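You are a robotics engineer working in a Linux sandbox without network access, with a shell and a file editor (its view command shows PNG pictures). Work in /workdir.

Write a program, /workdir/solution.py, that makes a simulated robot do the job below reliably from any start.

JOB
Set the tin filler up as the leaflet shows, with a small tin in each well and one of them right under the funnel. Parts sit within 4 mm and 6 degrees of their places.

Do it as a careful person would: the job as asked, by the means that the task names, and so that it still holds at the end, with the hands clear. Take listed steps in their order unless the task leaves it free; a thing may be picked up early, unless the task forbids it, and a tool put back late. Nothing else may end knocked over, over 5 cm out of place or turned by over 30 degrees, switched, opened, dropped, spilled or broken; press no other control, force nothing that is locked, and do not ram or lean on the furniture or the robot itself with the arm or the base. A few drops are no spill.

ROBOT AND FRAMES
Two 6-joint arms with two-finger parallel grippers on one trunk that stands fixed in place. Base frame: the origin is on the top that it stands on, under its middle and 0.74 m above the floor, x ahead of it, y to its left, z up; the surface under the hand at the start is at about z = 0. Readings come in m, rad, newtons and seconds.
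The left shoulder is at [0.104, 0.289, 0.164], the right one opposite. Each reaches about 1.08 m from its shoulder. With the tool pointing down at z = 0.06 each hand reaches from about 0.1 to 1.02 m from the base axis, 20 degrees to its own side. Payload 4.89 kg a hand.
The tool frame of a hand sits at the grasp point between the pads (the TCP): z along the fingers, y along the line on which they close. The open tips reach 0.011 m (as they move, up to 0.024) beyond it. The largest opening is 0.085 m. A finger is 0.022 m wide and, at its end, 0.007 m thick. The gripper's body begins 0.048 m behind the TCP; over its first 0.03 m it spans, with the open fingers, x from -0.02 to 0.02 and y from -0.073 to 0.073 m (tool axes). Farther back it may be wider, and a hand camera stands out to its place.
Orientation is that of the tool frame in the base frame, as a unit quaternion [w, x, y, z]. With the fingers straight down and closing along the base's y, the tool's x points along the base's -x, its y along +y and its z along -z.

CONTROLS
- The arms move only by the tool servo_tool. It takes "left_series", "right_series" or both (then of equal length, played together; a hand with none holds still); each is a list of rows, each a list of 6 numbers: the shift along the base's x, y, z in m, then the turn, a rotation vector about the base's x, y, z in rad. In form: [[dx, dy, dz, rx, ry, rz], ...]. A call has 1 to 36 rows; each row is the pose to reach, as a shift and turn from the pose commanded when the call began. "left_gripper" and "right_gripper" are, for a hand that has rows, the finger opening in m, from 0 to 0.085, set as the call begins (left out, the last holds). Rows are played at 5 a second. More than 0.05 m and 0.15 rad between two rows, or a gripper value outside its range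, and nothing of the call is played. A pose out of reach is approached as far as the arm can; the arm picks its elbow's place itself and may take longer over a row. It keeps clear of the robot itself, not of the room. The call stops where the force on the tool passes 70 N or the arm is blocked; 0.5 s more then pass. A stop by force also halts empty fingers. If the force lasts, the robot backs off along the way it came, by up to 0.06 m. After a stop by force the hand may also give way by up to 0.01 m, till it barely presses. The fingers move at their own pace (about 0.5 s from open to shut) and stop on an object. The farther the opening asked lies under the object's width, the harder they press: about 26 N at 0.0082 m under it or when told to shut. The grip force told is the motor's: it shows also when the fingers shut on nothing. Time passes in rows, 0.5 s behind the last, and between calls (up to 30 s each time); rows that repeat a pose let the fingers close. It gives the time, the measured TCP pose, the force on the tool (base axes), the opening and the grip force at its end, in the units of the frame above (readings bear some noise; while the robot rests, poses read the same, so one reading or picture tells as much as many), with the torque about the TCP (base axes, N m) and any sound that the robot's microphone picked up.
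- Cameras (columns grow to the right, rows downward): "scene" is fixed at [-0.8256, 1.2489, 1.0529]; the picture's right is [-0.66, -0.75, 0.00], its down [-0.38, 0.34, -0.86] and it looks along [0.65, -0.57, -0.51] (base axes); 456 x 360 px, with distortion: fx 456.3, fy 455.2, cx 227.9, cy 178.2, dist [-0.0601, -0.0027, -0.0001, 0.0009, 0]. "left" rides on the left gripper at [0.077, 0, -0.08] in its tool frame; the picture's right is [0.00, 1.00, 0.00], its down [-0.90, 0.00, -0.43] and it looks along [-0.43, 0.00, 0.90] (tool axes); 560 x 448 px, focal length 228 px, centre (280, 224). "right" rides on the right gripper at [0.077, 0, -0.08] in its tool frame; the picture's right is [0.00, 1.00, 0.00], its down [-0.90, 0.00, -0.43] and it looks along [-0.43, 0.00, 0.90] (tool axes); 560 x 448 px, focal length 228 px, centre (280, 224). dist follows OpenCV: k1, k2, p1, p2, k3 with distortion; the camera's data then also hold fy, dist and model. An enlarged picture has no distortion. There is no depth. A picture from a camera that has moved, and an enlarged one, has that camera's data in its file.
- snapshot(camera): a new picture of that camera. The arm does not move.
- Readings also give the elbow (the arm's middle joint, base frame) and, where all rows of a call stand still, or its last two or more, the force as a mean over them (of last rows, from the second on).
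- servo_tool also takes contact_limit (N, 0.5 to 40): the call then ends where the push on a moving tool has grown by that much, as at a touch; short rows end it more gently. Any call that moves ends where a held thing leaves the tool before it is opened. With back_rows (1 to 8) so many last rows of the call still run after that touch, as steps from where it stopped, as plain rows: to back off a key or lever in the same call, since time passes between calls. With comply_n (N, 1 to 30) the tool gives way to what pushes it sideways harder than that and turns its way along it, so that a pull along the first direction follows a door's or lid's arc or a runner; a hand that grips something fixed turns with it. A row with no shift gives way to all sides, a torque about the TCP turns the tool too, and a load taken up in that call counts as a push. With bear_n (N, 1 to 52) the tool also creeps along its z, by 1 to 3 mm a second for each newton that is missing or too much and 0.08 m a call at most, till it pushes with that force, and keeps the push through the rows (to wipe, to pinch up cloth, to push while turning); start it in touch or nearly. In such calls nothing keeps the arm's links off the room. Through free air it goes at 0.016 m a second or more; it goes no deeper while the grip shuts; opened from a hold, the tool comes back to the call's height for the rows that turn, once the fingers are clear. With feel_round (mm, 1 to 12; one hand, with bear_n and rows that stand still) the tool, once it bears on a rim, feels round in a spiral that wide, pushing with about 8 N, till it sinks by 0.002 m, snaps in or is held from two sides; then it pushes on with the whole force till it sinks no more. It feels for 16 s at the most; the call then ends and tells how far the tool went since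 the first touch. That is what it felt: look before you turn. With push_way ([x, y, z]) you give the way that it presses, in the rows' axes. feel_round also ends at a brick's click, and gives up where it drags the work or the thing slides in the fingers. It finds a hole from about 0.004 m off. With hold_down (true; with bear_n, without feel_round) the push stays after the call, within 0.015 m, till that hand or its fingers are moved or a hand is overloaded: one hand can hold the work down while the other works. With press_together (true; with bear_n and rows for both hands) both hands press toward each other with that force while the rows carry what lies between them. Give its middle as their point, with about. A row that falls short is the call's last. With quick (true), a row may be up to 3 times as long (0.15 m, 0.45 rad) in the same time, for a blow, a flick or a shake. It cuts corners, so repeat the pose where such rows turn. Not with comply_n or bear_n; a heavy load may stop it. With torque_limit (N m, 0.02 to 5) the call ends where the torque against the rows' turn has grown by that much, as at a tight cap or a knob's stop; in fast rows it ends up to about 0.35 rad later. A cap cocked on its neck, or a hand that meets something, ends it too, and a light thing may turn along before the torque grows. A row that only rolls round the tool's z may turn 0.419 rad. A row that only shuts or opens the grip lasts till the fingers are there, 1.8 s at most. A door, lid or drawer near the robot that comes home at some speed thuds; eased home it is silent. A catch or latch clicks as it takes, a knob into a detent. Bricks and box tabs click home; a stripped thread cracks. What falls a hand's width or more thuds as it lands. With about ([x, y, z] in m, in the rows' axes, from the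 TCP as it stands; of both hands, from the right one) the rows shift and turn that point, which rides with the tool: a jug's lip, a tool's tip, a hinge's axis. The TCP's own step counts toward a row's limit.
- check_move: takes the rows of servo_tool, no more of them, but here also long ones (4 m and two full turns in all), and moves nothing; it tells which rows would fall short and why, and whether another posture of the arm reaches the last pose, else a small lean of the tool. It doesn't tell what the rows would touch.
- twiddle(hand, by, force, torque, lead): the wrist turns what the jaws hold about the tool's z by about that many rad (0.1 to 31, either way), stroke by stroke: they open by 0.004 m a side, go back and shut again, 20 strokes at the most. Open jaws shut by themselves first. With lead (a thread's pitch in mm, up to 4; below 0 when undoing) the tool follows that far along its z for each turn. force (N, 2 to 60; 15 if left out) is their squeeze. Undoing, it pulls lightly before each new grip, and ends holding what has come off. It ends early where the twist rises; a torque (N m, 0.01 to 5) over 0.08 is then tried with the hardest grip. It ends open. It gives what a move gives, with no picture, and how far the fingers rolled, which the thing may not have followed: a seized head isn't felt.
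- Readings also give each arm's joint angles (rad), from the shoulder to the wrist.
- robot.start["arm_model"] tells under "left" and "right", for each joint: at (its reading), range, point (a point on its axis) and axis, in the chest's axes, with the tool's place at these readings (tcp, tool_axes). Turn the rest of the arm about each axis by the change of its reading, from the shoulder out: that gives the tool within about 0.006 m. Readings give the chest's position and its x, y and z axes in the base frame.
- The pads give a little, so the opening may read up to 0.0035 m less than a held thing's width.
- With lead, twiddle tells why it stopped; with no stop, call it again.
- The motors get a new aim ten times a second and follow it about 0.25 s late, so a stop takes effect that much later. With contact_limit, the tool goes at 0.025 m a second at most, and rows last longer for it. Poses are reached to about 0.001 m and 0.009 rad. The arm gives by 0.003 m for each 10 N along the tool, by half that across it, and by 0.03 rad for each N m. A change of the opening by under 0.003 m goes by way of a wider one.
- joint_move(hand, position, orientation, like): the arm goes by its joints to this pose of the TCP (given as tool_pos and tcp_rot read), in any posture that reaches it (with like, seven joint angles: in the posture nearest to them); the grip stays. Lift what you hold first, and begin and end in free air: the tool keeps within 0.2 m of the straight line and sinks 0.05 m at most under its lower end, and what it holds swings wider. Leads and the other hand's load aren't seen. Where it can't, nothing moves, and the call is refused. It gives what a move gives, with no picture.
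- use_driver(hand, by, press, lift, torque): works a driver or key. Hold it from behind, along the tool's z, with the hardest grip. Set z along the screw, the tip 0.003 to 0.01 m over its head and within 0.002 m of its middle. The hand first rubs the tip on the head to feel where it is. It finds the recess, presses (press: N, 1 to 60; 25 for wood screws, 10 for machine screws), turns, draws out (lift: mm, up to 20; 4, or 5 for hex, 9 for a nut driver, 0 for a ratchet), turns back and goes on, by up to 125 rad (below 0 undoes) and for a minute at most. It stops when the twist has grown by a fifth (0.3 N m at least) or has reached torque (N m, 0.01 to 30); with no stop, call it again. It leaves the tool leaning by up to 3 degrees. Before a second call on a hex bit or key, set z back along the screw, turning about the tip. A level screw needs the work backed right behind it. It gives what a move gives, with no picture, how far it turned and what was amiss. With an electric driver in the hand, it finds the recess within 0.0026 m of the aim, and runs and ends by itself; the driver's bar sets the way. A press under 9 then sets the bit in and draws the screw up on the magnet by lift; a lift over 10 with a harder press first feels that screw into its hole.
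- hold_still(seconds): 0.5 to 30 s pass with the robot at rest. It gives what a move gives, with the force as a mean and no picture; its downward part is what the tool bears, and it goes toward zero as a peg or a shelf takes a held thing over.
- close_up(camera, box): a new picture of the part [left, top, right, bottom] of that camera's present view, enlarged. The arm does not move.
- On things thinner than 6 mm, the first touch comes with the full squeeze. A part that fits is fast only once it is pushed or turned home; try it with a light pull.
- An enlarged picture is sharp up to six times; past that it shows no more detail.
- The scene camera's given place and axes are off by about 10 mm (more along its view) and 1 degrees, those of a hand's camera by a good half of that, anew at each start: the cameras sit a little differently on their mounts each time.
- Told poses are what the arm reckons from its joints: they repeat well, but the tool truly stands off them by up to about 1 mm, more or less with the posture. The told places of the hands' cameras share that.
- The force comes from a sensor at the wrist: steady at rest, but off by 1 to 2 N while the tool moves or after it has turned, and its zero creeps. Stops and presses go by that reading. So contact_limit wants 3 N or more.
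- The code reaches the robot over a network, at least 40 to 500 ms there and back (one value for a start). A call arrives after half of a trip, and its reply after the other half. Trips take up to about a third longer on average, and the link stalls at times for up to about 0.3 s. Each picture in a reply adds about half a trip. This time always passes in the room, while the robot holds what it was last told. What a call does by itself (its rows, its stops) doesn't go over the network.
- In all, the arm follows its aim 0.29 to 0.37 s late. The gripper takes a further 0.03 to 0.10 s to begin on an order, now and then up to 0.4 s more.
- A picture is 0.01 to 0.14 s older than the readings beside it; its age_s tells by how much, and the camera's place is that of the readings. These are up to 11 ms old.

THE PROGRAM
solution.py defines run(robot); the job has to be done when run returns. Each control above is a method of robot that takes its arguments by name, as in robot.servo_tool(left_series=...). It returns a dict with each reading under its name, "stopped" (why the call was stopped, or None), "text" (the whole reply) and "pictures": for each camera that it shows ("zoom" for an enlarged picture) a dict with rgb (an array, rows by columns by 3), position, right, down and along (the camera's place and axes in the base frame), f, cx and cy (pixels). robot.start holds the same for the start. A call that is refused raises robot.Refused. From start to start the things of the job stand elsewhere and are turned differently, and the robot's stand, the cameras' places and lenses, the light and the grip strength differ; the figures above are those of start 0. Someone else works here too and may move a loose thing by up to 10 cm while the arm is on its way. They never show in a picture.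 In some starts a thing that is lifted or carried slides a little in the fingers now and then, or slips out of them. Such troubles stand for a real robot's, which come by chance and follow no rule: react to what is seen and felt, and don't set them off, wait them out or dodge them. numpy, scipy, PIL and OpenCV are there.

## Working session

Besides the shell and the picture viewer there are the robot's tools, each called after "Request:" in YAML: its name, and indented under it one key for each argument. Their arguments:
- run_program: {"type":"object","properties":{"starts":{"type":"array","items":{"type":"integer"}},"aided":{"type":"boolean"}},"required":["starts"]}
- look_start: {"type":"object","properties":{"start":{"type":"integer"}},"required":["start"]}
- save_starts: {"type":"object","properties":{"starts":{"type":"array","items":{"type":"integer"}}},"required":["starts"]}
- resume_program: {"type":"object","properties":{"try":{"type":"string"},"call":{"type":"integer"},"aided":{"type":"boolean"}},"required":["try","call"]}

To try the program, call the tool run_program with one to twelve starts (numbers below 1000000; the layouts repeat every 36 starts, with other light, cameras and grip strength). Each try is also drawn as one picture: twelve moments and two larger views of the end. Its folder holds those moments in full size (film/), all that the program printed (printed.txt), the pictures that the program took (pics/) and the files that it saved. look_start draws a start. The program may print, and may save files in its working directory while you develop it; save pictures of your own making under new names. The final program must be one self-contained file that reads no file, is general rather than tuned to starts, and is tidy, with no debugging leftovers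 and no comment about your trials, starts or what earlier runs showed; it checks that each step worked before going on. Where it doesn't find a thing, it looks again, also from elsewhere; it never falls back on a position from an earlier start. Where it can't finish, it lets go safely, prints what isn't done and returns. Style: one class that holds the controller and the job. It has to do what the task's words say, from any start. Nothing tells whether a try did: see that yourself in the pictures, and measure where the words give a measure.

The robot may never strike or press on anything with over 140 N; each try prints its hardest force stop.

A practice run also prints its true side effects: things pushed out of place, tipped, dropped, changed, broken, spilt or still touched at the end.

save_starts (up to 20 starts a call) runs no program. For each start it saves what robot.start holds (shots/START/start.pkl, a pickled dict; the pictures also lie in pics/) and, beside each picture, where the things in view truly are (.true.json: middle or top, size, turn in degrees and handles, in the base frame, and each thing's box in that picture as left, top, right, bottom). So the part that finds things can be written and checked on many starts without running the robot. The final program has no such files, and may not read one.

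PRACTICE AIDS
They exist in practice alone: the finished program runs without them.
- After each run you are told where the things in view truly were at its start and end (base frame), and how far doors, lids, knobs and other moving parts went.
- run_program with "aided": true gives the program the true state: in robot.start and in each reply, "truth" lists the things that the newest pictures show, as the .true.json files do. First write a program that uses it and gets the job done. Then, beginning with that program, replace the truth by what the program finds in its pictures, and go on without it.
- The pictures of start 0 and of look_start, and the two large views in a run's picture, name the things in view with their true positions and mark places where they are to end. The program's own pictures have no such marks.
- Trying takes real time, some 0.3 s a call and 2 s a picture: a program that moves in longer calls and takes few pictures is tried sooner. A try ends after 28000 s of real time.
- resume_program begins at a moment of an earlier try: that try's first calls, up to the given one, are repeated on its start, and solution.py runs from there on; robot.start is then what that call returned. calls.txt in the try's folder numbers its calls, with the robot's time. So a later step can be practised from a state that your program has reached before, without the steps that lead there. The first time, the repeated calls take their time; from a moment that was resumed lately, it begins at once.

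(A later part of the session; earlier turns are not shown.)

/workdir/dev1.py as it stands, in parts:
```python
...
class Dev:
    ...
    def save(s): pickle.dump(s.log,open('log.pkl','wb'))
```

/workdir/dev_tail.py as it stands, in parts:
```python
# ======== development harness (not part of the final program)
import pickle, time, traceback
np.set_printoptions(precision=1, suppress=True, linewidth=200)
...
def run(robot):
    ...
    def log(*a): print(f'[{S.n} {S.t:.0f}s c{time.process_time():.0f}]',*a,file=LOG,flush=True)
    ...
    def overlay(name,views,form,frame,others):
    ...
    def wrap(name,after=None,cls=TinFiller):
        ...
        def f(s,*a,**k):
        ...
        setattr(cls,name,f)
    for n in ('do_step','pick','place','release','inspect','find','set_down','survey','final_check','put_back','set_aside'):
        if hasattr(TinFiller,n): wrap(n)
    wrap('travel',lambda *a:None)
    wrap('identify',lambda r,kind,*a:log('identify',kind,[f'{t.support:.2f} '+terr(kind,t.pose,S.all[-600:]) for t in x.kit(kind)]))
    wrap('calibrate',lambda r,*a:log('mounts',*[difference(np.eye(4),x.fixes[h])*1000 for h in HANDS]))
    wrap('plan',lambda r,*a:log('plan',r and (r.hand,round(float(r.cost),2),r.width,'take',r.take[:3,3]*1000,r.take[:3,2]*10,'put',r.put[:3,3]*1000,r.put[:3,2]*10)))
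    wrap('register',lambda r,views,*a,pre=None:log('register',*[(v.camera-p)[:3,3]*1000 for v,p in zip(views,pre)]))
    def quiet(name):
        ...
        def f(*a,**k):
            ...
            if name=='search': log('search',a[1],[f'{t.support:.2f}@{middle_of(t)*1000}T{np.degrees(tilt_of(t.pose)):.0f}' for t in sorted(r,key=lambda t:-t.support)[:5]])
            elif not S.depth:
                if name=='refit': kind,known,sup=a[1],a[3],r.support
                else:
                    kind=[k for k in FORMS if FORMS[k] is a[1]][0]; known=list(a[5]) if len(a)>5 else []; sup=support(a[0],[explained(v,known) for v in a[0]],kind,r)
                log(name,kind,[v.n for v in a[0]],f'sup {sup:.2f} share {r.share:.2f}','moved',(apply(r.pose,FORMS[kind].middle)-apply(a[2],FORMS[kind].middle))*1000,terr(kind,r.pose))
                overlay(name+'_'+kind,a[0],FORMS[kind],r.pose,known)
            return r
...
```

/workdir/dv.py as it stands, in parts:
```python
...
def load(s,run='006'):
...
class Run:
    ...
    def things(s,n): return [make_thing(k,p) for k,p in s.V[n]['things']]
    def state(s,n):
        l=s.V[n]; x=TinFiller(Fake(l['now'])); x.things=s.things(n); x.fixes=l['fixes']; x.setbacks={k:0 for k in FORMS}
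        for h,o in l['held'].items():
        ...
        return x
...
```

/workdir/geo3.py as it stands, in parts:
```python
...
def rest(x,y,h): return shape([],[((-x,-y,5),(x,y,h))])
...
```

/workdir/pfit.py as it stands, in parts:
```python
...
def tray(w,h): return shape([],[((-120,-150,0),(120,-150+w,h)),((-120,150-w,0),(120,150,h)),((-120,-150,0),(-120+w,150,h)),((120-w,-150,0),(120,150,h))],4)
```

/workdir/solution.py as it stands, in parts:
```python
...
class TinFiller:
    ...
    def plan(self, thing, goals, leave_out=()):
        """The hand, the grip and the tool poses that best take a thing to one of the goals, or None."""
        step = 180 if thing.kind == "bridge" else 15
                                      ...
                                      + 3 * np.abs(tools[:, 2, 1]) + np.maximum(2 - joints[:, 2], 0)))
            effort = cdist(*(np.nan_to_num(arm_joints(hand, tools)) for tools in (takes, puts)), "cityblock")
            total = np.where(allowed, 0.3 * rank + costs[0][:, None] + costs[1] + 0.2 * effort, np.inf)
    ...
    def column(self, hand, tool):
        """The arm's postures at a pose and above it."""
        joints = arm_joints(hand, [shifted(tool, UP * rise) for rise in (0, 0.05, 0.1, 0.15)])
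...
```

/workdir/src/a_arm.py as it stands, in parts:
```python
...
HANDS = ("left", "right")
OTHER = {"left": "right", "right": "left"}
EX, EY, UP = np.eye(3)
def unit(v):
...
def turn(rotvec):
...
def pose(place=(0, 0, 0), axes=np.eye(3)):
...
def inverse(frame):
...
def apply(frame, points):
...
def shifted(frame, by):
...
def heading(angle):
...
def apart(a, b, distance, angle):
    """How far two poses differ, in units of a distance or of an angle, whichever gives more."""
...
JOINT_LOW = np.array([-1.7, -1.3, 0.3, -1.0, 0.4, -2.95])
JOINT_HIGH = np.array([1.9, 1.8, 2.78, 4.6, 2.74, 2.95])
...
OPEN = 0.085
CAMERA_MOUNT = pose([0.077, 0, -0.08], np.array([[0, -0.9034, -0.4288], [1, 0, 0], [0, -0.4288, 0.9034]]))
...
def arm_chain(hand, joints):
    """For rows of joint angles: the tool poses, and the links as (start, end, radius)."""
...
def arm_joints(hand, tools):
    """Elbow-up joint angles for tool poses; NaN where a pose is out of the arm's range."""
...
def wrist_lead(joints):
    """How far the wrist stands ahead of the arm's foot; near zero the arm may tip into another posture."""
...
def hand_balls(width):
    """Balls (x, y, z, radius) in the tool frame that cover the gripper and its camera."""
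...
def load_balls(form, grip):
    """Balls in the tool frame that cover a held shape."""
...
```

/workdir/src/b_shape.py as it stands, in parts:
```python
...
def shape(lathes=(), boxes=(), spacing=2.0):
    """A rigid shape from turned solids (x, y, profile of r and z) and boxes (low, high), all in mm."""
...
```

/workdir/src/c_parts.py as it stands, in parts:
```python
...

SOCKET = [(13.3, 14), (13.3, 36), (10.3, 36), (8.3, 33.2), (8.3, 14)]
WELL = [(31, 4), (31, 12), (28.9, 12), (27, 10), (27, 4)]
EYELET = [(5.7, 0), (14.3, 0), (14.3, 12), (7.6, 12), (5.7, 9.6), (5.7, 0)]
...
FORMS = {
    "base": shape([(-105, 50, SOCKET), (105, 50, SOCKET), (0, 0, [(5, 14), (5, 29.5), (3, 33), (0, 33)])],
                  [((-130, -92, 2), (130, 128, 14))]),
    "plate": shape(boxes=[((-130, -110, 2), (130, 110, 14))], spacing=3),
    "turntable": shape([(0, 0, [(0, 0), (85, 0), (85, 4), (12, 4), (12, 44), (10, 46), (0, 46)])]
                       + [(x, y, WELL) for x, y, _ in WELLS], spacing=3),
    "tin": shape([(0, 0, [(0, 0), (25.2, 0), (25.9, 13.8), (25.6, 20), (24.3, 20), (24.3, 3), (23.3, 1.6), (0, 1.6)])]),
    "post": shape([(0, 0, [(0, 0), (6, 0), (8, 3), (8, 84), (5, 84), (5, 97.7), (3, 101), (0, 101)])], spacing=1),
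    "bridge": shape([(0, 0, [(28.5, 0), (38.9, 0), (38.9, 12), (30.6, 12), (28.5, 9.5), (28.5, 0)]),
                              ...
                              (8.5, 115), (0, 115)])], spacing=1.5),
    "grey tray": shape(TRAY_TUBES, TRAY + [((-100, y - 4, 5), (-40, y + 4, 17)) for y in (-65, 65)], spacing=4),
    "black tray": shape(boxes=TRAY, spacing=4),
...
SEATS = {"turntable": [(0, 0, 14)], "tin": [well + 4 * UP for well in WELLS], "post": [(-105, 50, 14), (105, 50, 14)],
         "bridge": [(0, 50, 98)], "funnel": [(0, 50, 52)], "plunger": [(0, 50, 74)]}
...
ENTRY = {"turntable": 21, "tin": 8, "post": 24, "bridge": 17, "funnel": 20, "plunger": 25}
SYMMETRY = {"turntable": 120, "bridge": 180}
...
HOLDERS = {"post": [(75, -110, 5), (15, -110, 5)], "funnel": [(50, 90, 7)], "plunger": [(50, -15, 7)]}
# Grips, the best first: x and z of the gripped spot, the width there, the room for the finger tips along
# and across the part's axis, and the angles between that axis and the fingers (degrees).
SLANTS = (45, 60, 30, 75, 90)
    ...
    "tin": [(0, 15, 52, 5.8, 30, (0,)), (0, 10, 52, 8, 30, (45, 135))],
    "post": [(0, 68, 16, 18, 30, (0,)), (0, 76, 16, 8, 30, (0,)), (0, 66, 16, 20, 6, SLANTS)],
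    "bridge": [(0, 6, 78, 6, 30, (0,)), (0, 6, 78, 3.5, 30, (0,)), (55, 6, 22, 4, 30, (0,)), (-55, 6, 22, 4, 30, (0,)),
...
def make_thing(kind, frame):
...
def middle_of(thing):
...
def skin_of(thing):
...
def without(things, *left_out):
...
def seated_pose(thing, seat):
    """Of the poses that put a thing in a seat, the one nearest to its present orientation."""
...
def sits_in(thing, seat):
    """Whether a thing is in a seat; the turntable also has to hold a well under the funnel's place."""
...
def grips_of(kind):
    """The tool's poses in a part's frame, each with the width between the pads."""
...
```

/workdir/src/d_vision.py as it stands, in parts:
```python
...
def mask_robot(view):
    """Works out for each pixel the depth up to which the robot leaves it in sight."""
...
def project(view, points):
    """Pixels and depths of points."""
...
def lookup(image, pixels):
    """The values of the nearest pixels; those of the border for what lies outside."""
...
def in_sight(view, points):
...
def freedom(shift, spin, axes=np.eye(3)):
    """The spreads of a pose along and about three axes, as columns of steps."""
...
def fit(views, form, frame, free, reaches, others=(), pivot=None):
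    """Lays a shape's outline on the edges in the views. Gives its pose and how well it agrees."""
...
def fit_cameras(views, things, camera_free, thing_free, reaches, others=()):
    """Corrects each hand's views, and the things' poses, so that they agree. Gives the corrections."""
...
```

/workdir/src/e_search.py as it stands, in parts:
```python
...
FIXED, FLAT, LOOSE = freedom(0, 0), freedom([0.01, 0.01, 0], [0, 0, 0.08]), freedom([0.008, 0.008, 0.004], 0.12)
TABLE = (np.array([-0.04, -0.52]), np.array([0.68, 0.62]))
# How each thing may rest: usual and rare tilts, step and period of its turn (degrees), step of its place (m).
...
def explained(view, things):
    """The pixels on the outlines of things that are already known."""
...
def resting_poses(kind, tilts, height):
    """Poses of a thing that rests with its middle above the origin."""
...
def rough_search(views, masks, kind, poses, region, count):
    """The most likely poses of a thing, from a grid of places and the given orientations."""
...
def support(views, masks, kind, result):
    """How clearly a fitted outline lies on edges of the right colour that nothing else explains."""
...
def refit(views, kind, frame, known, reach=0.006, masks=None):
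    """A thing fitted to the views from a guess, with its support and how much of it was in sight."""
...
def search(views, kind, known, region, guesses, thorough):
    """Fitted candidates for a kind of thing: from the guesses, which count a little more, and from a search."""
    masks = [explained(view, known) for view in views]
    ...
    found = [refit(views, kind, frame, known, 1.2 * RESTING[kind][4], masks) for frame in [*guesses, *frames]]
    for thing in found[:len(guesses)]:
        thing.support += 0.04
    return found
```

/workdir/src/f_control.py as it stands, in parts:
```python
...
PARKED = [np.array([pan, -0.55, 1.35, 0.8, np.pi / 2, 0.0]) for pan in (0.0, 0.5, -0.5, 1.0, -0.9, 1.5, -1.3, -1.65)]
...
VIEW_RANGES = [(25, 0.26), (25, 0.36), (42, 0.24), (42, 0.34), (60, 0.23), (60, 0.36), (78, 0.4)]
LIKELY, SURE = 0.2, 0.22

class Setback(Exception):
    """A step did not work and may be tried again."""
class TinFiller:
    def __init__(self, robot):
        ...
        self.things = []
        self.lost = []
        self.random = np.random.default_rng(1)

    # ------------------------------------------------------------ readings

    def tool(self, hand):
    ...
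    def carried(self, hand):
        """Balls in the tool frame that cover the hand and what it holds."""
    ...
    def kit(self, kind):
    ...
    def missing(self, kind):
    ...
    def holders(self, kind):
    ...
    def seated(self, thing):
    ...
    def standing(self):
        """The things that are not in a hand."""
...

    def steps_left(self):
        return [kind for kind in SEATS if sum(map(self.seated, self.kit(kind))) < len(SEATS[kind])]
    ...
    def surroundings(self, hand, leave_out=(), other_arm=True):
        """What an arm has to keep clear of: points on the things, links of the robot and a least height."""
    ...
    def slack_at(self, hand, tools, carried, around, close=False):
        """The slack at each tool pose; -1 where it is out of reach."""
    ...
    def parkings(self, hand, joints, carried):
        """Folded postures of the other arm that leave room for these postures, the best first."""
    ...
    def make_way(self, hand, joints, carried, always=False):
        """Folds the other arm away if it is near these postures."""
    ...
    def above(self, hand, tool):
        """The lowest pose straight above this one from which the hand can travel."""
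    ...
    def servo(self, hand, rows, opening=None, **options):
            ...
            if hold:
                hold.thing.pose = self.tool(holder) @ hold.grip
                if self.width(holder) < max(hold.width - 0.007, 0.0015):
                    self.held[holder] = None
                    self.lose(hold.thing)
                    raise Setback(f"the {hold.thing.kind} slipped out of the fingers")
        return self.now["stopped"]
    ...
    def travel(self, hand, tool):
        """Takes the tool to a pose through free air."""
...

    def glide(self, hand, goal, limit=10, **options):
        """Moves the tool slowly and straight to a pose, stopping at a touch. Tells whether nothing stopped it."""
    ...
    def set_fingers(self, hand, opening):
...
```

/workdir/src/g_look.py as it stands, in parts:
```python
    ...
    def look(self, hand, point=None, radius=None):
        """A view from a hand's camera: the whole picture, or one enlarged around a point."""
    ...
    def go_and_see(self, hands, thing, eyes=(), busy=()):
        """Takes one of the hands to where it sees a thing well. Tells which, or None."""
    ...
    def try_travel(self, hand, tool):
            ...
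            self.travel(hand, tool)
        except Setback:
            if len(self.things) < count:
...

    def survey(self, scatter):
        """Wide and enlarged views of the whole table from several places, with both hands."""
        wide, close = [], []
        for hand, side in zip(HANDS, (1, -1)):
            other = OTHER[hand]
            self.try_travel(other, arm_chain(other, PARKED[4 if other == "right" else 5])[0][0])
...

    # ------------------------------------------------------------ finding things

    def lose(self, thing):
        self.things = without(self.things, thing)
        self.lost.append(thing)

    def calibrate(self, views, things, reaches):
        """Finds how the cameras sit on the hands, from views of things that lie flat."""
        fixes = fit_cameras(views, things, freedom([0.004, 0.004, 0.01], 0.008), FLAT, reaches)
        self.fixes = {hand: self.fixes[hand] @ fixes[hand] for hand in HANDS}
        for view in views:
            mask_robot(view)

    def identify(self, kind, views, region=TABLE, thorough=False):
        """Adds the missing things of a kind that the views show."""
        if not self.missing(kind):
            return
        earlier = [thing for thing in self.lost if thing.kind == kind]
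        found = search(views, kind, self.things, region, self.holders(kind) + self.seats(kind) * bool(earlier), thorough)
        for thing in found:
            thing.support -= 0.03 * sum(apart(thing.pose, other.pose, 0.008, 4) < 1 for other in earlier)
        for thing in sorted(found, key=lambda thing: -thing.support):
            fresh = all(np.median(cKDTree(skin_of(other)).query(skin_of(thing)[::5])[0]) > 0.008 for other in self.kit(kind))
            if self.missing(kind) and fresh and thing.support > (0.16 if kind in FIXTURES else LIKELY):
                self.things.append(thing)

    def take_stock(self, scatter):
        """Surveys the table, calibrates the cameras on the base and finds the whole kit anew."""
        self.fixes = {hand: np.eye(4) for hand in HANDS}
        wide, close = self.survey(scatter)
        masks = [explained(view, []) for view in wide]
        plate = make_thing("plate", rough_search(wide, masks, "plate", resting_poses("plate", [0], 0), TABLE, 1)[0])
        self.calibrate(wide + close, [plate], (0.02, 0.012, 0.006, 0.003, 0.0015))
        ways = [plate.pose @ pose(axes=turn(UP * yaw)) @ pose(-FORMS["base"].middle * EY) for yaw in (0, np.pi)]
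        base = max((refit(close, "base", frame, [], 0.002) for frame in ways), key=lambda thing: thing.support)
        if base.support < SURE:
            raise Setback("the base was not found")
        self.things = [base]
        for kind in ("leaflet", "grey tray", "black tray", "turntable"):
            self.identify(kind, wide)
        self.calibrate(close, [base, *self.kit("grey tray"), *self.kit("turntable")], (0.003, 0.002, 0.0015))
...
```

```bash
cd /workdir && python3 - <<'E'
p='src/c_parts.py'; s=open(p).read()
a=s.index('    "post": shape('); b=s.index('    "grey tray": shape(')
s=s[:a]+'''    "post": shape([(0, 0, [(0, 0), (6.2, 0), (8, 2), (8, 84.5), (5, 84.5), (5, 98.7), (3, 102), (0, 102)])], spacing=1),
    "bridge": shape([(0, 0, [(28.8, 0), (38.5, 0), (38.5, 12), (30.6, 12), (28.8, 9.5), (28.8, 0)]),
                     (105, 0, EYELET), (-105, 0, EYELET)],
                    [((37, -10.5, 0), (96, 10.5, 12)), ((-96, -10.5, 0), (-37, 10.5, 12))]),
    "funnel": shape([(0, 0, [(0, 0), (4.8, 0), (4.8, 16), (28, 50), (28, 58.5), (33, 58.5), (33, 62.7), (28, 62.7),
                             (28, 106), (26.3, 106), (25, 50), (0, 15)])]),
    "plunger": shape([(0, 0, [(0, 0), (1, 0), (3, 4), (3, 76), (22.2, 76), (24.5, 80.5), (24.5, 84), (28.8, 84),
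                              (28.8, 86.5), (27, 89), (3, 89), (3, 97.5), (11, 97.5), (11.8, 99), (11.8, 112.5),
                              (8.8, 116), (0, 116)])], spacing=1.5),
'''+s[b:]
s=s.replace("(5, 29.5), (3, 33), (0, 33)","(5, 29.5), (3, 33.7), (0, 33.7)").replace("(13.3, 36), (10.3, 36), (8.3, 33.2)","(13.3, 36.3), (10, 36.3), (8.3, 33.5)")
open(p,'w').write(s)
E
cat > t8.py <<'E'
from dv import *
ims=[]
for s in (7,10,24,26):
    V,truth=load(s)
    xs,ys=np.meshgrid(np.linspace(0.8,-0.15,380),np.linspace(0.8,-0.7,600),indexing='ij'); P=np.stack([xs,ys,0*xs],-1)
    st=[]
    for v in V:
        if v.f<250:
            px,d=project(v,P); c=lookup(v.rgb,px).astype(float); c[~in_sight(v,P)]=np.nan; st.append(c)
    im=np.nan_to_num(np.nanmedian(st,0)).astype(np.uint8)
    f=lambda x,y:(int((0.8-y)*400),int((0.8-x)*400))
    cv2.rectangle(im,f(*TABLE[0]),f(*TABLE[1]),(0,255,255)); ims.append(im)
Image.fromarray(np.vstack([np.hstack(ims[:2]),np.hstack(ims[2:])])).save('v/a.png')
E
python3 t8.py 2>&1 | grep -v -i warn | tail -3
```

```text
  im=np.nan_to_num(np.nanmedian(st,0)).astype(np.uint8)
```

View /workdir/v/a.png

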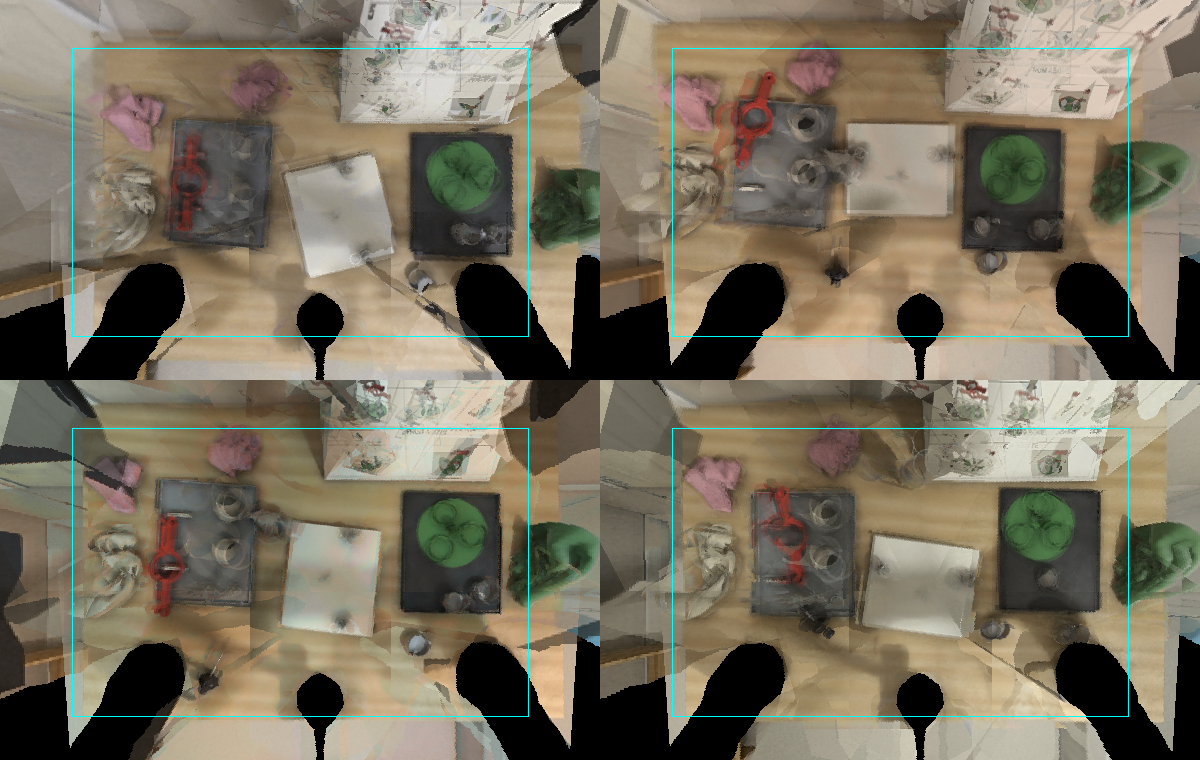

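```bash
cd /workdir && python3 - <<'E'
p='src/g_look.py'; s=open(p).read()
a=s.index('    # ------------------------------------------------------------ finding things')
s=s[:a]+'''    # ------------------------------------------------------------ finding things

    def calibrate(self, views, things, reaches):
        """Finds how the cameras sit on the hands, from views of things that lie flat."""
        fixes = fit_cameras(views, things, freedom([0.004, 0.004, 0.01], 0.008), FLAT, reaches)
        self.fixes = {hand: self.fixes[hand] @ fixes[hand] for hand in HANDS}
        for view in views:
            mask_robot(view)

    def table(self):
        """The corners of the area where parts may lie: the table reaches a little beyond both trays."""
        sides = [tray.pose[1, 3] for tray in self.kit("grey tray") + self.kit("black tray")]
        if len(sides) < 2 or np.ptp(sides) < 0.4:
            return TABLE
        return np.array([[TABLE[0, 0], min(sides) - 0.27], [TABLE[1, 0], max(sides) + 0.27]])

    def candidates(self, kind, views, region, thorough=False):
        """Yields the things of a kind that the views seem to show and that are not known yet, the best first."""
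        found = search(views, kind, self.things, region, self.holders(kind) + self.seats(kind) * bool(self.lost), thorough)
        met = self.kit(kind)
        for thing in sorted(found, key=lambda thing: -thing.support):
            if thing.support > LIKELY and all(
                    np.median(cKDTree(skin_of(other)).query(skin_of(thing)[::5])[0]) > 0.008 for other in met):
                met.append(thing)
                yield thing

    def identify(self, kind, views):
        self.things += list(self.candidates(kind, views, self.table()))[:self.missing(kind)]

    def take_stock(self):
        """Surveys the table, calibrates the cameras on the base and finds the whole kit anew."""
        self.fixes = {hand: np.eye(4) for hand in HANDS}
        wide, close = self.survey()
        masks = [explained(view, []) for view in wide]
        plate = make_thing("plate", rough_search(wide, masks, "plate", resting_poses("plate", [0], 0.002), TABLE, 1)[0])
        self.calibrate(wide + close, [plate], (0.02, 0.012, 0.006, 0.003, 0.0015))
        ways = [plate.pose @ pose(axes=turn(UP * yaw)) @ pose(-FORMS["base"].middle * EY) for yaw in (0, np.pi)]
        base = max((refit(close, "base", frame, [], 0.002) for frame in ways), key=lambda thing: thing.support)
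        if base.support < SURE:
            raise Setback("the base was not found")
        self.things = [base]
        for kind in ("leaflet", "grey tray", "black tray", "turntable"):
            self.identify(kind, wide)
        self.calibrate(close, [base, *self.kit("grey tray")], (0.003, 0.002, 0.0015))
        self.identify("bridge", wide)
        for kind in ("tin", "funnel", "plunger", "post"):
            self.identify(kind, close)

    def searches(self, kind):
        """Yields views and a region to search: round where such a part was last, then the whole table."""
        for last in [thing for thing in self.lost if thing.kind == kind][-1:]:
            place = np.clip(middle_of(last)[:2], *self.table())
            for views in [*self.look_around(make_thing("turntable", pose([*place, 0.015])), 0.17, 4)][-1:]:
                yield views, np.clip([place - 0.19, place + 0.19], *self.table())
        wide, close = self.survey()
        yield close + wide, self.table()

    def find(self, kind):
        """Looks for a missing part until a close look confirms it."""
        for views, region in self.searches(kind):
            for thing in list(self.candidates(kind, views, region, True))[:3]:
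                if self.confirm(thing):
                    return self.things.append(thing)
        raise Setback(f"a {kind} was not found")

    def confirm(self, thing):
        """Measures a thing's pose from nearby, from two or three sides. Tells whether it is there."""
        for views in self.look_around(thing, thing.form.radius + 0.02, 3):
            if len(views) > 1 and self.remeasure(thing, views):
                return True
        return False

    def inspect(self, thing):
        if not self.confirm(thing):
            self.lose(thing, "is not where it was")

    def remeasure(self, thing, views):
        """Updates a thing's pose if the views show it clearly; a seated thing is taken to be level."""
        others = without(self.things, thing)
        found = refit(views, thing.kind, thing.pose, others)
        if found.support < SURE:
            return False
        for seat in self.seats(thing.kind) + self.holders(thing.kind):
            if sits_in(found, seat):
                found.pose = fit(views, thing.form, seated_pose(found, seat), FLAT, (0.002, 0.0012), others).pose
        self.relocate(thing, found.pose)
        return True

    def register(self, views, leave_out=()):
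        """Takes the arms' small pose errors out of the views, going by things whose poses are known."""
        anchors = [thing for thing in without(self.standing(), *leave_out)
                   if thing.kind in ("base", "grey tray") or self.seated(thing)]
        fit_cameras(views, anchors, freedom(0.0008, 0.001), FIXED, (0.004, 0.002, 0.0012), without(self.things, *anchors))
        for thing in anchors:
            if thing.kind in ("base", "turntable"):
                self.expect(thing, views, FIXED)

    def expect(self, thing, views, free):
        """Fits a thing within the given freedom; it counts as lost if its place is in sight and it is not there."""
        others = without(self.things, thing)
        result = fit(views, thing.form, thing.pose, free, (0.005, 0.002, 0.0012) if free.size else (), others)
        backing = support(views, [explained(view, others) for view in views], thing.kind, result)
        if result.share > 0.3 and backing < 0.12:
            self.lose(thing, "has been moved")
        return result.pose if backing > 0.15 else thing.pose

    def review(self):
        """Measures the base and all that is built on it anew."""
        base = self.kit("base")[0]
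        built = [thing for kind in SEATS for thing in self.kit(kind) if self.seated(thing)]
        for views in [*self.look_around(make_thing("turntable", base.pose @ pose([0, 0.025, 0.05])), 0.14, 3)][-1:]:
            if not self.remeasure(base, views):
                self.inspect(base)
            self.register(views, built)
            for thing in built:
                if not self.remeasure(thing, views) or not self.seated(thing):
                    self.inspect(thing)
'''
s=s.replace("def survey(self, scatter):","def survey(self):").replace("""        wide, close = [], []
        for hand, side""","""        wide, close = [], []
        scatter, self.surveyed = self.surveyed, True
        for hand, side""")
open(p,'w').write(s)

p='src/e_search.py'; s=open(p).read()
s=s.replace("TABLE = (np.array([-0.04, -0.52]), np.array([0.68, 0.62]))","TABLE = np.array([[-0.04, -0.52], [0.68, 0.62]])")
s=s.replace("""    for thing in found[:len(guesses)]:
        thing.support += 0.04
    return found
""","""    for number, thing in enumerate(found):
        thing.support += 0.05 * (number < len(guesses)) - 0.05 * max(2 - thing.share, 0)
    return [thing for number, thing in enumerate(found) if number < len(guesses)
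            or (np.abs(middle_of(thing)[:2] - region.mean(0)) < np.ptp(region, axis=0) / 2 + 0.01).all()]
""")
s=s.replace('"""Fitted candidates for a kind of thing: from the guesses, which count a little more, and from a search."""','"""Candidates from guesses and from a search. Guesses count a little more, those seen but once less."""')
open(p,'w').write(s)

p='src/f_control.py'; s=open(p).read()
s=s.replace("LIKELY, SURE = 0.2, 0.22","LIKELY, SURE = 0.16, 0.22")
s=s.replace("""        self.lost = []
""","""        self.lost = []
        self.clearing = []
        self.surveyed = False
        self.setbacks = 0
""")
s=s.replace('''    def steps_left(self):''','''    def relocate(self, thing, frame):
        """Notes a thing's new pose; what is seated on it goes along."""
        riders = {"base": self.things, "turntable": self.kit("tin")}.get(thing.kind, [])
        motion = frame @ inverse(thing.pose)
        for each in [thing, *filter(self.seated, riders)]:
            each.pose = motion @ each.pose

    def lose(self, thing, how):
        self.things = without(self.things, thing)
        self.lost.append(thing)
        raise Setback(f"a {thing.kind} {how}")

    def steps_left(self):''')
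s=s.replace("""                hold.thing.pose = self.tool(holder) @ hold.grip
""","""                self.relocate(hold.thing, self.tool(holder) @ hold.grip)
""")
s=s.replace("""                    self.lose(hold.thing)
                    raise Setback(f"the {hold.thing.kind} slipped out of the fingers")""","""                    self.lose(hold.thing, "slipped out of the fingers")""")
s=s.replace("""            each.pose = motion @ each.pose
""","""            each.pose = motion @ each.pose
        thing.pose = frame
""").replace("for each in [thing, *filter(self.seated, riders)]:","for each in [*filter(self.seated, riders)]:")
open(p,'w').write(s)

p='src/c_parts.py'; s=open(p).read()
s=s.replace('''(0, 66, 16, 20, 6, SLANTS)],''','''(0, 66, 16, 20, 6, SLANTS),
             (0, 25, 16, 20, 6, (90, 120))],''')
open(p,'w').write(s)
E
cat > src/h_job.py <<'E'

    # ------------------------------------------------------------ planning

    def loose(self):
        return [thing for thing in self.things if thing.kind in SEATS and not self.seated(thing)]

    def obstructed(self, form, frame, others, lowest):
        """Whether one of the others is in the way of a shape that goes straight up from a little above a pose."""
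        skin = apply(frame, form.skin)
        near = [other for other in others if np.linalg.norm((middle_of(other) - apply(frame, form.middle))[:2])
                < form.radius + other.form.radius]
        if not near:
            return False
        swept = skin + np.arange(lowest, 0.1, 0.004)[:, None, None] * UP
        tree = cKDTree(np.concatenate([*map(skin_of, near)]), balanced_tree=False)
        return tree.query(swept, distance_upper_bound=0.002)[0].min() < 0.002

    def column(self, hand, tool):
        """The arm's postures at a pose and above it."""
        joints = arm_joints(hand, [shifted(tool, UP * rise) for rise in (0, 0.05, 0.1, 0.15)])
        return joints[~np.isnan(joints).any(1)]

    def grip_costs(self, hand, tools, width, around, leeway):
        """How awkward it is to grip at each of these poses, coming and going from straight above."""
        room = np.full(len(tools), np.inf)
        fine = np.flatnonzero((tools[:, 2, 2] < 0.05) & (np.abs(tools[:, 2, 1]) < 0.55))
        fine = fine[self.slack_at(hand, tools[fine], hand_balls(width), around, True) >= -leeway]
        for rise in (0, 0.008, 0.02, 0.04, 0.07, 0.11, 0.15):
            raised = [shifted(tool, UP * rise) for tool in tools[fine]]
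            here = self.slack_at(hand, raised, hand_balls(opening_for(width, leeway)), around, True)
            room[fine] = np.minimum(room[fine], here if rise else 0.05)
            fine = fine[here >= -leeway]
        joints, costs = arm_joints(hand, tools[fine]), np.full(len(tools), np.inf)
        strain = np.maximum(0.35 - np.minimum(joints - JOINT_LOW, JOINT_HIGH - joints), 0).sum(1)
        costs[fine] = (500 * np.maximum(0.006 - room[fine], 0) + 4 * strain + 3 * np.abs(tools[fine, 2, 1])
                       + np.maximum(2 - joints[:, 2], 0))
        return costs

    def plan(self, thing, goals, leeway=0.0, leave_out=()):
        """The hand, the grip and the tool poses that best take a thing to one of the goals, or None."""
        others = without(self.loose(), thing, *leave_out)
        goals = [goal for goal in goals if not self.obstructed(thing.form, goal, others, 0)]
        if not goals or not leeway and self.obstructed(thing.form, thing.pose, others, 0.012):
            return None
        step = 180 if thing.kind == "bridge" else 15
        angles = np.arange(0, 360, step)
        spins = np.array([pose(axes=turn(UP * np.radians(angle))) for angle in angles])
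        allowed = np.tile((angles[:, None] - angles) % SYMMETRY.get(thing.kind, step) == 0, len(goals))
        around = {hand: self.surroundings(hand, [thing, *leave_out], other_arm=False) for hand in HANDS}
        best = None
        for (rank, (grip, width)), hand in itertools.product(enumerate(grips_of(thing.kind)), HANDS):
            takes = thing.pose @ spins @ grip
            take_costs = 0.3 * rank + 0.5 * self.setbacks * self.random.random()
            if best and take_costs >= best.cost:
                continue
            take_costs += self.grip_costs(hand, takes, width, around[hand], leeway)
            if take_costs.min() >= (best.cost if best else np.inf):
                continue
            puts = (np.array(goals)[:, None] @ spins @ grip).reshape(-1, 4, 4)
            effort = cdist(*(np.nan_to_num(arm_joints(hand, tools)) for tools in (takes, puts)), "cityblock")
            total = take_costs[:, None] + self.grip_costs(hand, puts, width, around[hand], leeway) + 0.2 * effort
            total[~allowed] = np.inf
            loaded = np.r_[hand_balls(OPEN), load_balls(thing.form, inverse(grip))]
            while total.min() < (best.cost if best else np.inf):
                take, put = np.unravel_index(total.argmin(), total.shape)
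                if not self.parkings(hand, self.column(hand, takes[take]), loaded):
                    total[take] = np.inf
                elif not self.parkings(hand, self.column(hand, puts[put]), loaded):
                    total[:, put] = np.inf
                else:
                    best = Record(cost=total[take, put], hand=hand, thing=thing, width=width, take=takes[take], put=puts[put],
                                  opening=opening_for(width, leeway), goal=goals[put // len(spins)], loaded=loaded)
        return best

    def spare_places(self, thing):
        """Where a thing can wait for a new grip: a list of upright poses, and a list of lying ones."""
        if any(sits_in(thing, holder) for holder in self.holders(thing.kind)):
            return []
        upright, lying = ([shifted(frame, spot) for spot in self.clearing for frame in resting_poses(thing.kind, tilts, 0)[::3]
                           if frame[0, 2] < 0.1] for tilts in ([0], LYING.get(thing.kind, [])))
        return [self.holders(thing.kind) or upright, lying]

    def next_move(self, thing, seats):
        """A plan that seats a thing, or else one that moves a neighbour or the thing itself to a spare place."""
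        spots = np.array([middle_of(thing), *(seat[:3, 3] for seat in seats)])[:, :2]
        near = [other for other in without(self.loose(), thing) if self.spare_places(other)
                and cdist(spots, skin_of(other)[:, :2]).min() < thing.form.radius + 0.06]
        groups = [[], *([other] for other in near), *[near] * (len(near) > 1)]
        for leeway, goals, group in itertools.product(LEEWAYS, [seats, *self.spare_places(thing)], groups):
            plan = self.plan(thing, goals, leeway, group)
            if plan and not group:
                return plan
            for other in group if plan else []:
                for spares in self.spare_places(other):
                    aside = self.plan(other, spares, leeway)
                    if aside:
                        return aside
        raise Setback(f"no grip takes a {thing.kind} to its place")

    # ------------------------------------------------------------ picking and placing

    def grasp(self, plan):
        """Comes down on a thing, checks from above and from close by that it is there, and grips it."""
        hand, thing = plan.hand, plan.thing
        self.make_way(hand, self.column(hand, plan.take), plan.loaded)
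        self.travel(hand, self.above(hand, plan.take))
        for _ in range(2):
            view = self.look(hand, middle_of(thing), thing.form.radius + 0.015)
            shift = (self.expect(thing, [view], freedom([0.004, 0.004, 0], 0)) - thing.pose)[:3, 3]
            ray = unit(middle_of(thing) - view.camera[:3, 3])
            shift = (shift - ray * (ray @ shift)) * (1 - UP)  # one view tells little about the distance
            plan.take = shifted(plan.take, shift)
            self.relocate(thing, shifted(thing.pose, shift))
            if not self.glide(hand, plan.take, limit=7, opening=plan.opening):
                raise Setback(f"the fingers met something beside a {thing.kind}")
        self.set_fingers(hand, plan.width - 0.009)
        if not -0.005 < self.width(hand) - plan.width < 0.003:
            self.set_fingers(hand, plan.opening)
            raise Setback(f"the fingers did not close on a {thing.kind}")
        self.held[hand] = Record(thing=thing, width=plan.width, opening=plan.opening, source=self.tool(hand),
                                 grip=inverse(self.tool(hand)) @ thing.pose)

    def rise(self, hand):
        """Draws a hand straight up to where it can travel."""
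        tool = self.tool(hand)
        if self.slack_at(hand, [tool], self.carried(hand), self.surroundings(hand, other_arm=False))[0] < 0:
            if not self.glide(hand, self.above(hand, tool), 18):
                raise Setback(f"the {hand} hand is caught on something")

    def watch(self, hand, helper, goal):
        """Measures how the held thing lies in the fingers, by both hands' cameras, tied to what stands at its goal."""
        hold, tool = self.held[hand], self.tool(hand)
        form, ends = hold.thing.form, np.array([middle_of(hold.thing), apply(goal, hold.thing.form.middle)])
        radius = form.radius + np.linalg.norm(ends[0] - ends[1]) / 2 + 0.025
        views = [self.look(each, ends.mean(0), radius) for each in (hand, helper) if each]
        self.register(views)
        masks = [explained(view, self.standing()) for view in views]
        free = freedom([0.003, 0.001, 0.003], [0.0, 0.08, 0.04 * (not form.round)], tool[:3, :3])
        pads, best = tool @ pose(0.012 * UP), (0.0, None)
        for pivoted in (0, 0.15, -0.15, 0.3, -0.3, 0.5, -0.5):
            guess = pads @ pose(axes=turn(EY * pivoted)) @ inverse(pads) @ hold.thing.pose
            result = fit(views, form, guess, free, (0.008, 0.003, 0.0012), self.standing(), pads[:3, 3])
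            best = max(best, (support(views, masks, hold.thing.kind, result), result.pose), key=lambda entry: entry[0])
            if best[0] > 0.33:
                break
        if best[0] < 0.12:
            raise Setback(f"a {hold.thing.kind} lies askew in the fingers")
        hold.thing.pose, hold.grip = best[1], inverse(tool) @ best[1]

    def carry(self, plan):
        """Lifts the held thing, lines it up over its goal by sight, and lowers it by touch till it is home."""
        hand, thing, hold = plan.hand, plan.thing, self.held[plan.hand]

        def tool_at(rise):
            return shifted(seated_pose(thing, plan.goal), UP * rise) @ inverse(hold.grip)

        self.rise(hand)
        self.make_way(hand, self.column(hand, plan.put), self.carried(hand))
        self.travel(hand, self.above(hand, plan.put))
        hover = ENTRY[thing.kind] / 1000 + 0.006
        helper = self.go_and_see([OTHER[hand]], make_thing(thing.kind, shifted(plan.goal, UP * hover)),
                                 [apply(plan.put, CAMERA_MOUNT[:3, 3])], self.column(hand, plan.put))
        self.watch(hand, helper, plan.goal)
        for attempt in range(4):
            for _ in range(3):
                self.glide(hand, tool_at(hover))
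                self.watch(hand, helper, plan.goal)
                if apart(self.tool(hand), tool_at(hover), 0.002, 0.03) < 1:
                    break
            bottom = shifted(tool_at(0), 0.0015 * (attempt > 1) * heading(self.random.uniform(0, 2 * np.pi)))
            self.glide(hand, shifted(bottom, (hover - 0.003) * UP))
            for limit, tolerance in ((5, 0.0015), (14, 0.0035)):
                self.glide(hand, shifted(bottom, -0.002 * UP), limit)
                short = self.tool(hand)[2, 3] - bottom[2, 3]
                if short < tolerance:
                    return helper
            self.glide(hand, shifted(self.tool(hand), UP * (hover - short)), 25)
        raise Setback(f"a {thing.kind} does not go into its place")

    def let_go(self, hand):
        hold, self.held[hand] = self.held[hand], None
        self.set_fingers(hand, hold.opening - 0.001)
        self.rise(hand)

    def put_back(self, hand):
        """Lowers a held thing till it rests, if possible where it came from, and lets go."""
        hold = self.held[hand]
        if apart(self.tool(hand), shifted(hold.source, UP * (self.tool(hand) - hold.source)[2, 3]), 0.01, 0.1) > 1:
            self.glide(hand, self.above(hand, self.tool(hand)), 18)
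            self.try_travel(hand, self.above(hand, hold.source))
        self.glide(hand, shifted(self.tool(hand), -UP * (skin_of(hold.thing)[:, 2].min() + 0.002)), 4)
        self.let_go(hand)

    def move(self, plan):
        """Carries a plan out, and checks where the thing has come to rest."""
        thing, helper = plan.thing, None
        self.grasp(plan)
        if thing.kind == "turntable" and apart(thing.pose, plan.goal, 0.004, np.inf) < 1:
            self.glide(plan.hand, seated_pose(thing, plan.goal) @ inverse(self.held[plan.hand].grip))
        else:
            if thing.kind == "turntable" and not self.clearing:
                self.clearing = [thing.pose[:3, 3] + [x, y, 0] for x, y in ((-0.04, 0), (0.02, 0.04), (0.02, -0.04))]
            helper = self.carry(plan)
        self.let_go(plan.hand)
        views = [self.look(each, middle_of(thing), thing.form.radius + 0.035) for each in (plan.hand, helper) if each]
        self.register(views, [thing])
        if not helper or not self.remeasure(thing, views) or not sits_in(thing, plan.goal):
            self.inspect(thing)

    # ------------------------------------------------------------ the job

    def do_step(self, kind):
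        """Brings one more part of this kind into its place, or nearer to it."""
        base = self.kit("base")[0]
        waiting = sorted((thing for thing in self.loose() if thing.kind == kind),
                         key=lambda thing: np.linalg.norm(middle_of(thing) - base.pose[:3, 3]))
        thing = waiting[self.setbacks // 2 % len(waiting)]
        self.inspect(thing)
        if not self.seated(thing):
            seats = [seat for seat in self.seats(kind) if not any(sits_in(other, seat) for other in self.kit(kind))]
            plan = self.next_move(thing, seats)
            if plan.thing is not thing:
                self.inspect(plan.thing)
                plan = self.next_move(thing, seats)
            self.move(plan)

    def recover(self):
        """Brings both hands, empty, into free air and the arms into their usual posture."""
        for hand in HANDS:
            if self.held[hand]:
                self.put_back(hand)
            if apart(arm_chain(hand, self.joints(hand))[0][0], self.tool(hand), 1e-4, 1e-3) > 1:
                self.unwind(hand)
            self.rise(hand)

    def finish(self):
        """Lets go of whatever is held and folds both arms away."""
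        for _ in range(3):
            try:
                self.recover()
                for hand in HANDS:
                    self.make_way(hand, [self.joints(hand)], self.carried(hand), True)
                return
            except Setback as setback:
                print("Setback:", setback)

    def work(self):
        """Follows the leaflet; the work so far is reviewed after each setback, before the bridge and at the end."""
        reviewed, progress = True, 0
        for _ in range(60):
            left = self.steps_left()
            absent = [kind for kind in SEATS if self.missing(kind) and (kind == left[0] or not self.setbacks)]
            if reviewed and not left or self.setbacks > 7:
                break
            try:
                self.recover()
                if self.missing("base"):
                    self.take_stock()
                elif absent:
                    self.find(absent[0])
                elif not reviewed:
                    self.review()
                    reviewed = True
                else:
                    self.do_step(left[0])
                    reviewed = self.steps_left()[:1] not in ([], ["bridge"])
            except Setback as setback:
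                print("Setback:", setback)
                self.setbacks += 1
                reviewed = False
            if sum(map(self.seated, self.things)) > progress:
                progress, self.setbacks = progress + 1, 0
        self.finish()
        left = self.steps_left()
        print("Not in place: " + ", ".join(left) if left else "The tin filler is set up." + " It is not checked." * (not reviewed))


def run(robot):
    TinFiller(robot).work()
E
python3 - <<'E'
p='/workdir/src/f_control.py'; s=open(p).read()
s=s.replace('''    def glide(self''','''    def unwind(self, hand):
        """Takes an arm that has left its usual posture back to the folded one."""
        parked = arm_chain(hand, PARKED[0])[0][0]
        self.glide(hand, shifted(self.tool(hand), UP * max(0.3 - self.tool(hand)[2, 3], 0)))
        try:
            self.now = self.robot.joint_move(
                hand=hand, position=parked[:3, 3].tolist(), like=np.insert(PARKED[0], 2, 0).tolist(),
                orientation=np.roll(Rotation.from_matrix(parked[:3, :3]).as_quat(), 1).tolist())
        except self.robot.Refused as refusal:
            raise Setback(f"a move was refused: {refusal}") from None
        self.aims[hand] = self.tool(hand)

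    def glide(self''')
s=s.replace("LIKELY, SURE = 0.16, 0.22\n","""LIKELY, SURE = 0.16, 0.22
# How much of the safety margins may be given up, step by step, where a part is hard to get at.
LEEWAYS = (0.0, 0.002, 0.004)


def opening_for(width, leeway):
    return min(width + 0.012 - 1.5 * leeway, OPEN)
""")
open(p,'w').write(s)
p='/workdir/src/c_parts.py'; s=open(p).read()
s=s.replace("# Grips, the best first",'''# The tilts at which parts lie steadily on their sides (degrees).
LYING = {"tin": [90], "post": [90], "funnel": [96], "plunger": [72]}
# Grips, the best first''')
open(p,'w').write(s)
p='/workdir/src/h_job.py'; s=open(p).read()
s=s.replace("""            if apart(arm_chain(hand, self.joints(hand))[0][0], self.tool(hand), 1e-4, 1e-3) > 1:
""","""            joints = self.joints(hand)
            if wrist_lead(joints) < 0.02 or (joints < JOINT_LOW - 0.2).any() or (joints > JOINT_HIGH + 0.2).any():
""")
open(p,'w').write(s)
p='/workdir/dev_tail.py'; s=open(p).read()
s=s.replace("('do_step','pick','place','release','inspect','find','set_down','survey','final_check','put_back','set_aside')","('do_step','grasp','carry','confirm','find','survey','review','put_back','unwind','finish','let_go')")
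s=s.replace("wrap('travel',lambda *a:None)","wrap('travel',lambda *a:None); wrap('lose',lambda *a:None); wrap('rise',lambda *a:None)")
s=s.replace("wrap('plan',lambda r,*a:log('plan',r and (r.hand,round(float(r.cost),2),r.width,'take',r.take[:3,3]*1000,r.take[:3,2]*10,'put',r.put[:3,3]*1000,r.put[:3,2]*10)))",
 "wrap('plan',lambda r,t,goals,lee=0,out=():log('plan',t.kind,len(goals),lee,[o.kind for o in out],*((r.hand,round(float(r.cost),2),round(r.width,3),'take',r.take[:3,3]*1000,r.take[:3,2]*10,'put',r.put[:3,3]*1000,r.put[:3,2]*10) if r else ['none'])))")
s=s.replace("            elif not S.depth:\n","            elif not S.depth and sys._getframe(1).f_code.co_name+name!='remeasurefit':\n").replace("import pickle, time, traceback","import pickle, sys, time, traceback")
s=s.replace("                overlay(name+'_'+kind,a[0],FORMS[kind],r.pose,known)","                if name=='refit' or a[3].size: overlay(name+'_'+kind,a[0],FORMS[kind],r.pose,known)")
s=s.replace("                log(name,kind,[v.n for v in a[0]]","                log(name if name=='refit' or a[3].size else '   ~',kind,[v.n for v in a[0]][:4]")
open(p,'w').write(s)
p='/workdir/dv.py'; s=open(p).read()
s=s.replace("; x.setbacks={k:0 for k in FORMS}","")
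open(p,'w').write(s)
E
cd /workdir; cat t5.py t6.py t7.py; python3 build.py dev_tail.py
```

```text
# find the kit in the old survey pictures, save for dry runs
from dv import *
for s in map(int,sys.argv[1:]):
    V,truth=load(s); x=TinFiller(Fake(pickle.load(open(f'shots/{s}/start.pkl','rb'))))
    x.survey=lambda sc:([v for v in V if v.f<230],[v for v in V if v.f>230]); t0=time.time()
    x.take_stock(0)
    print(s,round(time.time()-t0),' '.join(f'{t.kind[:5]} {t.support:.2f} {np.linalg.norm(evec(t,truth)):.1f}' for t in x.things))
    pickle.dump([(t.kind,t.pose) for t in x.things],open(f'v/known{s}.pkl','wb'))
# plan every step on saved layouts
from dv import *
for s in map(int,sys.argv[1:]):
    x=TinFiller(Fake(pickle.load(open(f'shots/{s}/start.pkl','rb')))); x.setbacks={k:0 for k in SEATS}
    x.things=[make_thing(k,p) for k,p in pickle.load(open(f'v/known{s}.pkl','rb'))]
    out=[]; t0=time.time()
    for kind in SEATS:
        for t in x.kit(kind):
            goals=[g for g in x.seats(kind) if not any(sits_in(o,g) for o in x.kit(kind))]
            if not goals: continue
            p=x.plan(t,goals); g=p.goal if p else goals[0]
            b=[o.kind for o in x.blockers(t,g)]
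            out.append(f"{kind[:4]}:"+(f"{p.hand[0]}{p.cost:.1f}"+(f"/{np.degrees(np.arccos(-p.take[2,2])):.0f},{np.degrees(np.arccos(-p.put[2,2])):.0f}" if p.put[2,2]>-0.99 else '') if p else 'NONE')+(str(b) if b else ''))
            t.pose=seated_pose(t,g)
    print(s,round(time.time()-t0),*out,flush=True)
from dv import *
def why(x,t,goals):
    step=180 if t.kind=='bridge' else 15
    spins=np.array([pose(axes=turn(UP*np.radians(a))) for a in range(0,360,step)])
    print(t.kind,middle_of(t),np.degrees(tilt_of(t.pose)))
    for h in HANDS:
        ar=x.surroundings(h,[t],False); out=[]
        for grip,w in grips_of(t.kind):
            T=t.pose@spins@grip; T=T[(T[:,2,2]<0.05)&(np.abs(T[:,2,1])<0.55)]
            if not len(T): out.append('-'); continue
            a=x.slack_at(h,T,hand_balls(w),ar,True); b=np.minimum(a,x.slack_at(h,T,hand_balls(min(OPEN,w+0.012)),ar,True)); c=x.column_room(h,T,w,ar)
            pk=[len(x.parkings(h,x.column(h,k),hand_balls(OPEN))) for k in T[c>=0]]
            out.append(f'{a.max()*1000:.1f}/{b.max()*1000:.1f}/{(c>=0).sum()}/{max(pk,default=0)}')
        print('  ',h,*out)
if __name__=='__main__':
  for s,kind,i in [(7,'tin',1),(8,'tin',2),(26,'tin',1),(0,'funnel',0),(10,'funnel',0),(26,'bridge',0),(11,'bridge',0)]:
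    x=TinFiller(Fake(pickle.load(open(f'shots/{s}/start.pkl','rb')))); x.setbacks={k:0 for k in SEATS}
    x.things=[make_thing(k,p) for k,p in pickle.load(open(f'v/known{s}.pkl','rb'))]
    if kind!='tin': x.things=without(x.things,*x.kit('post'))
    print(s,end=' '); why(x,x.kit(kind)[i],x.seats(kind))
```

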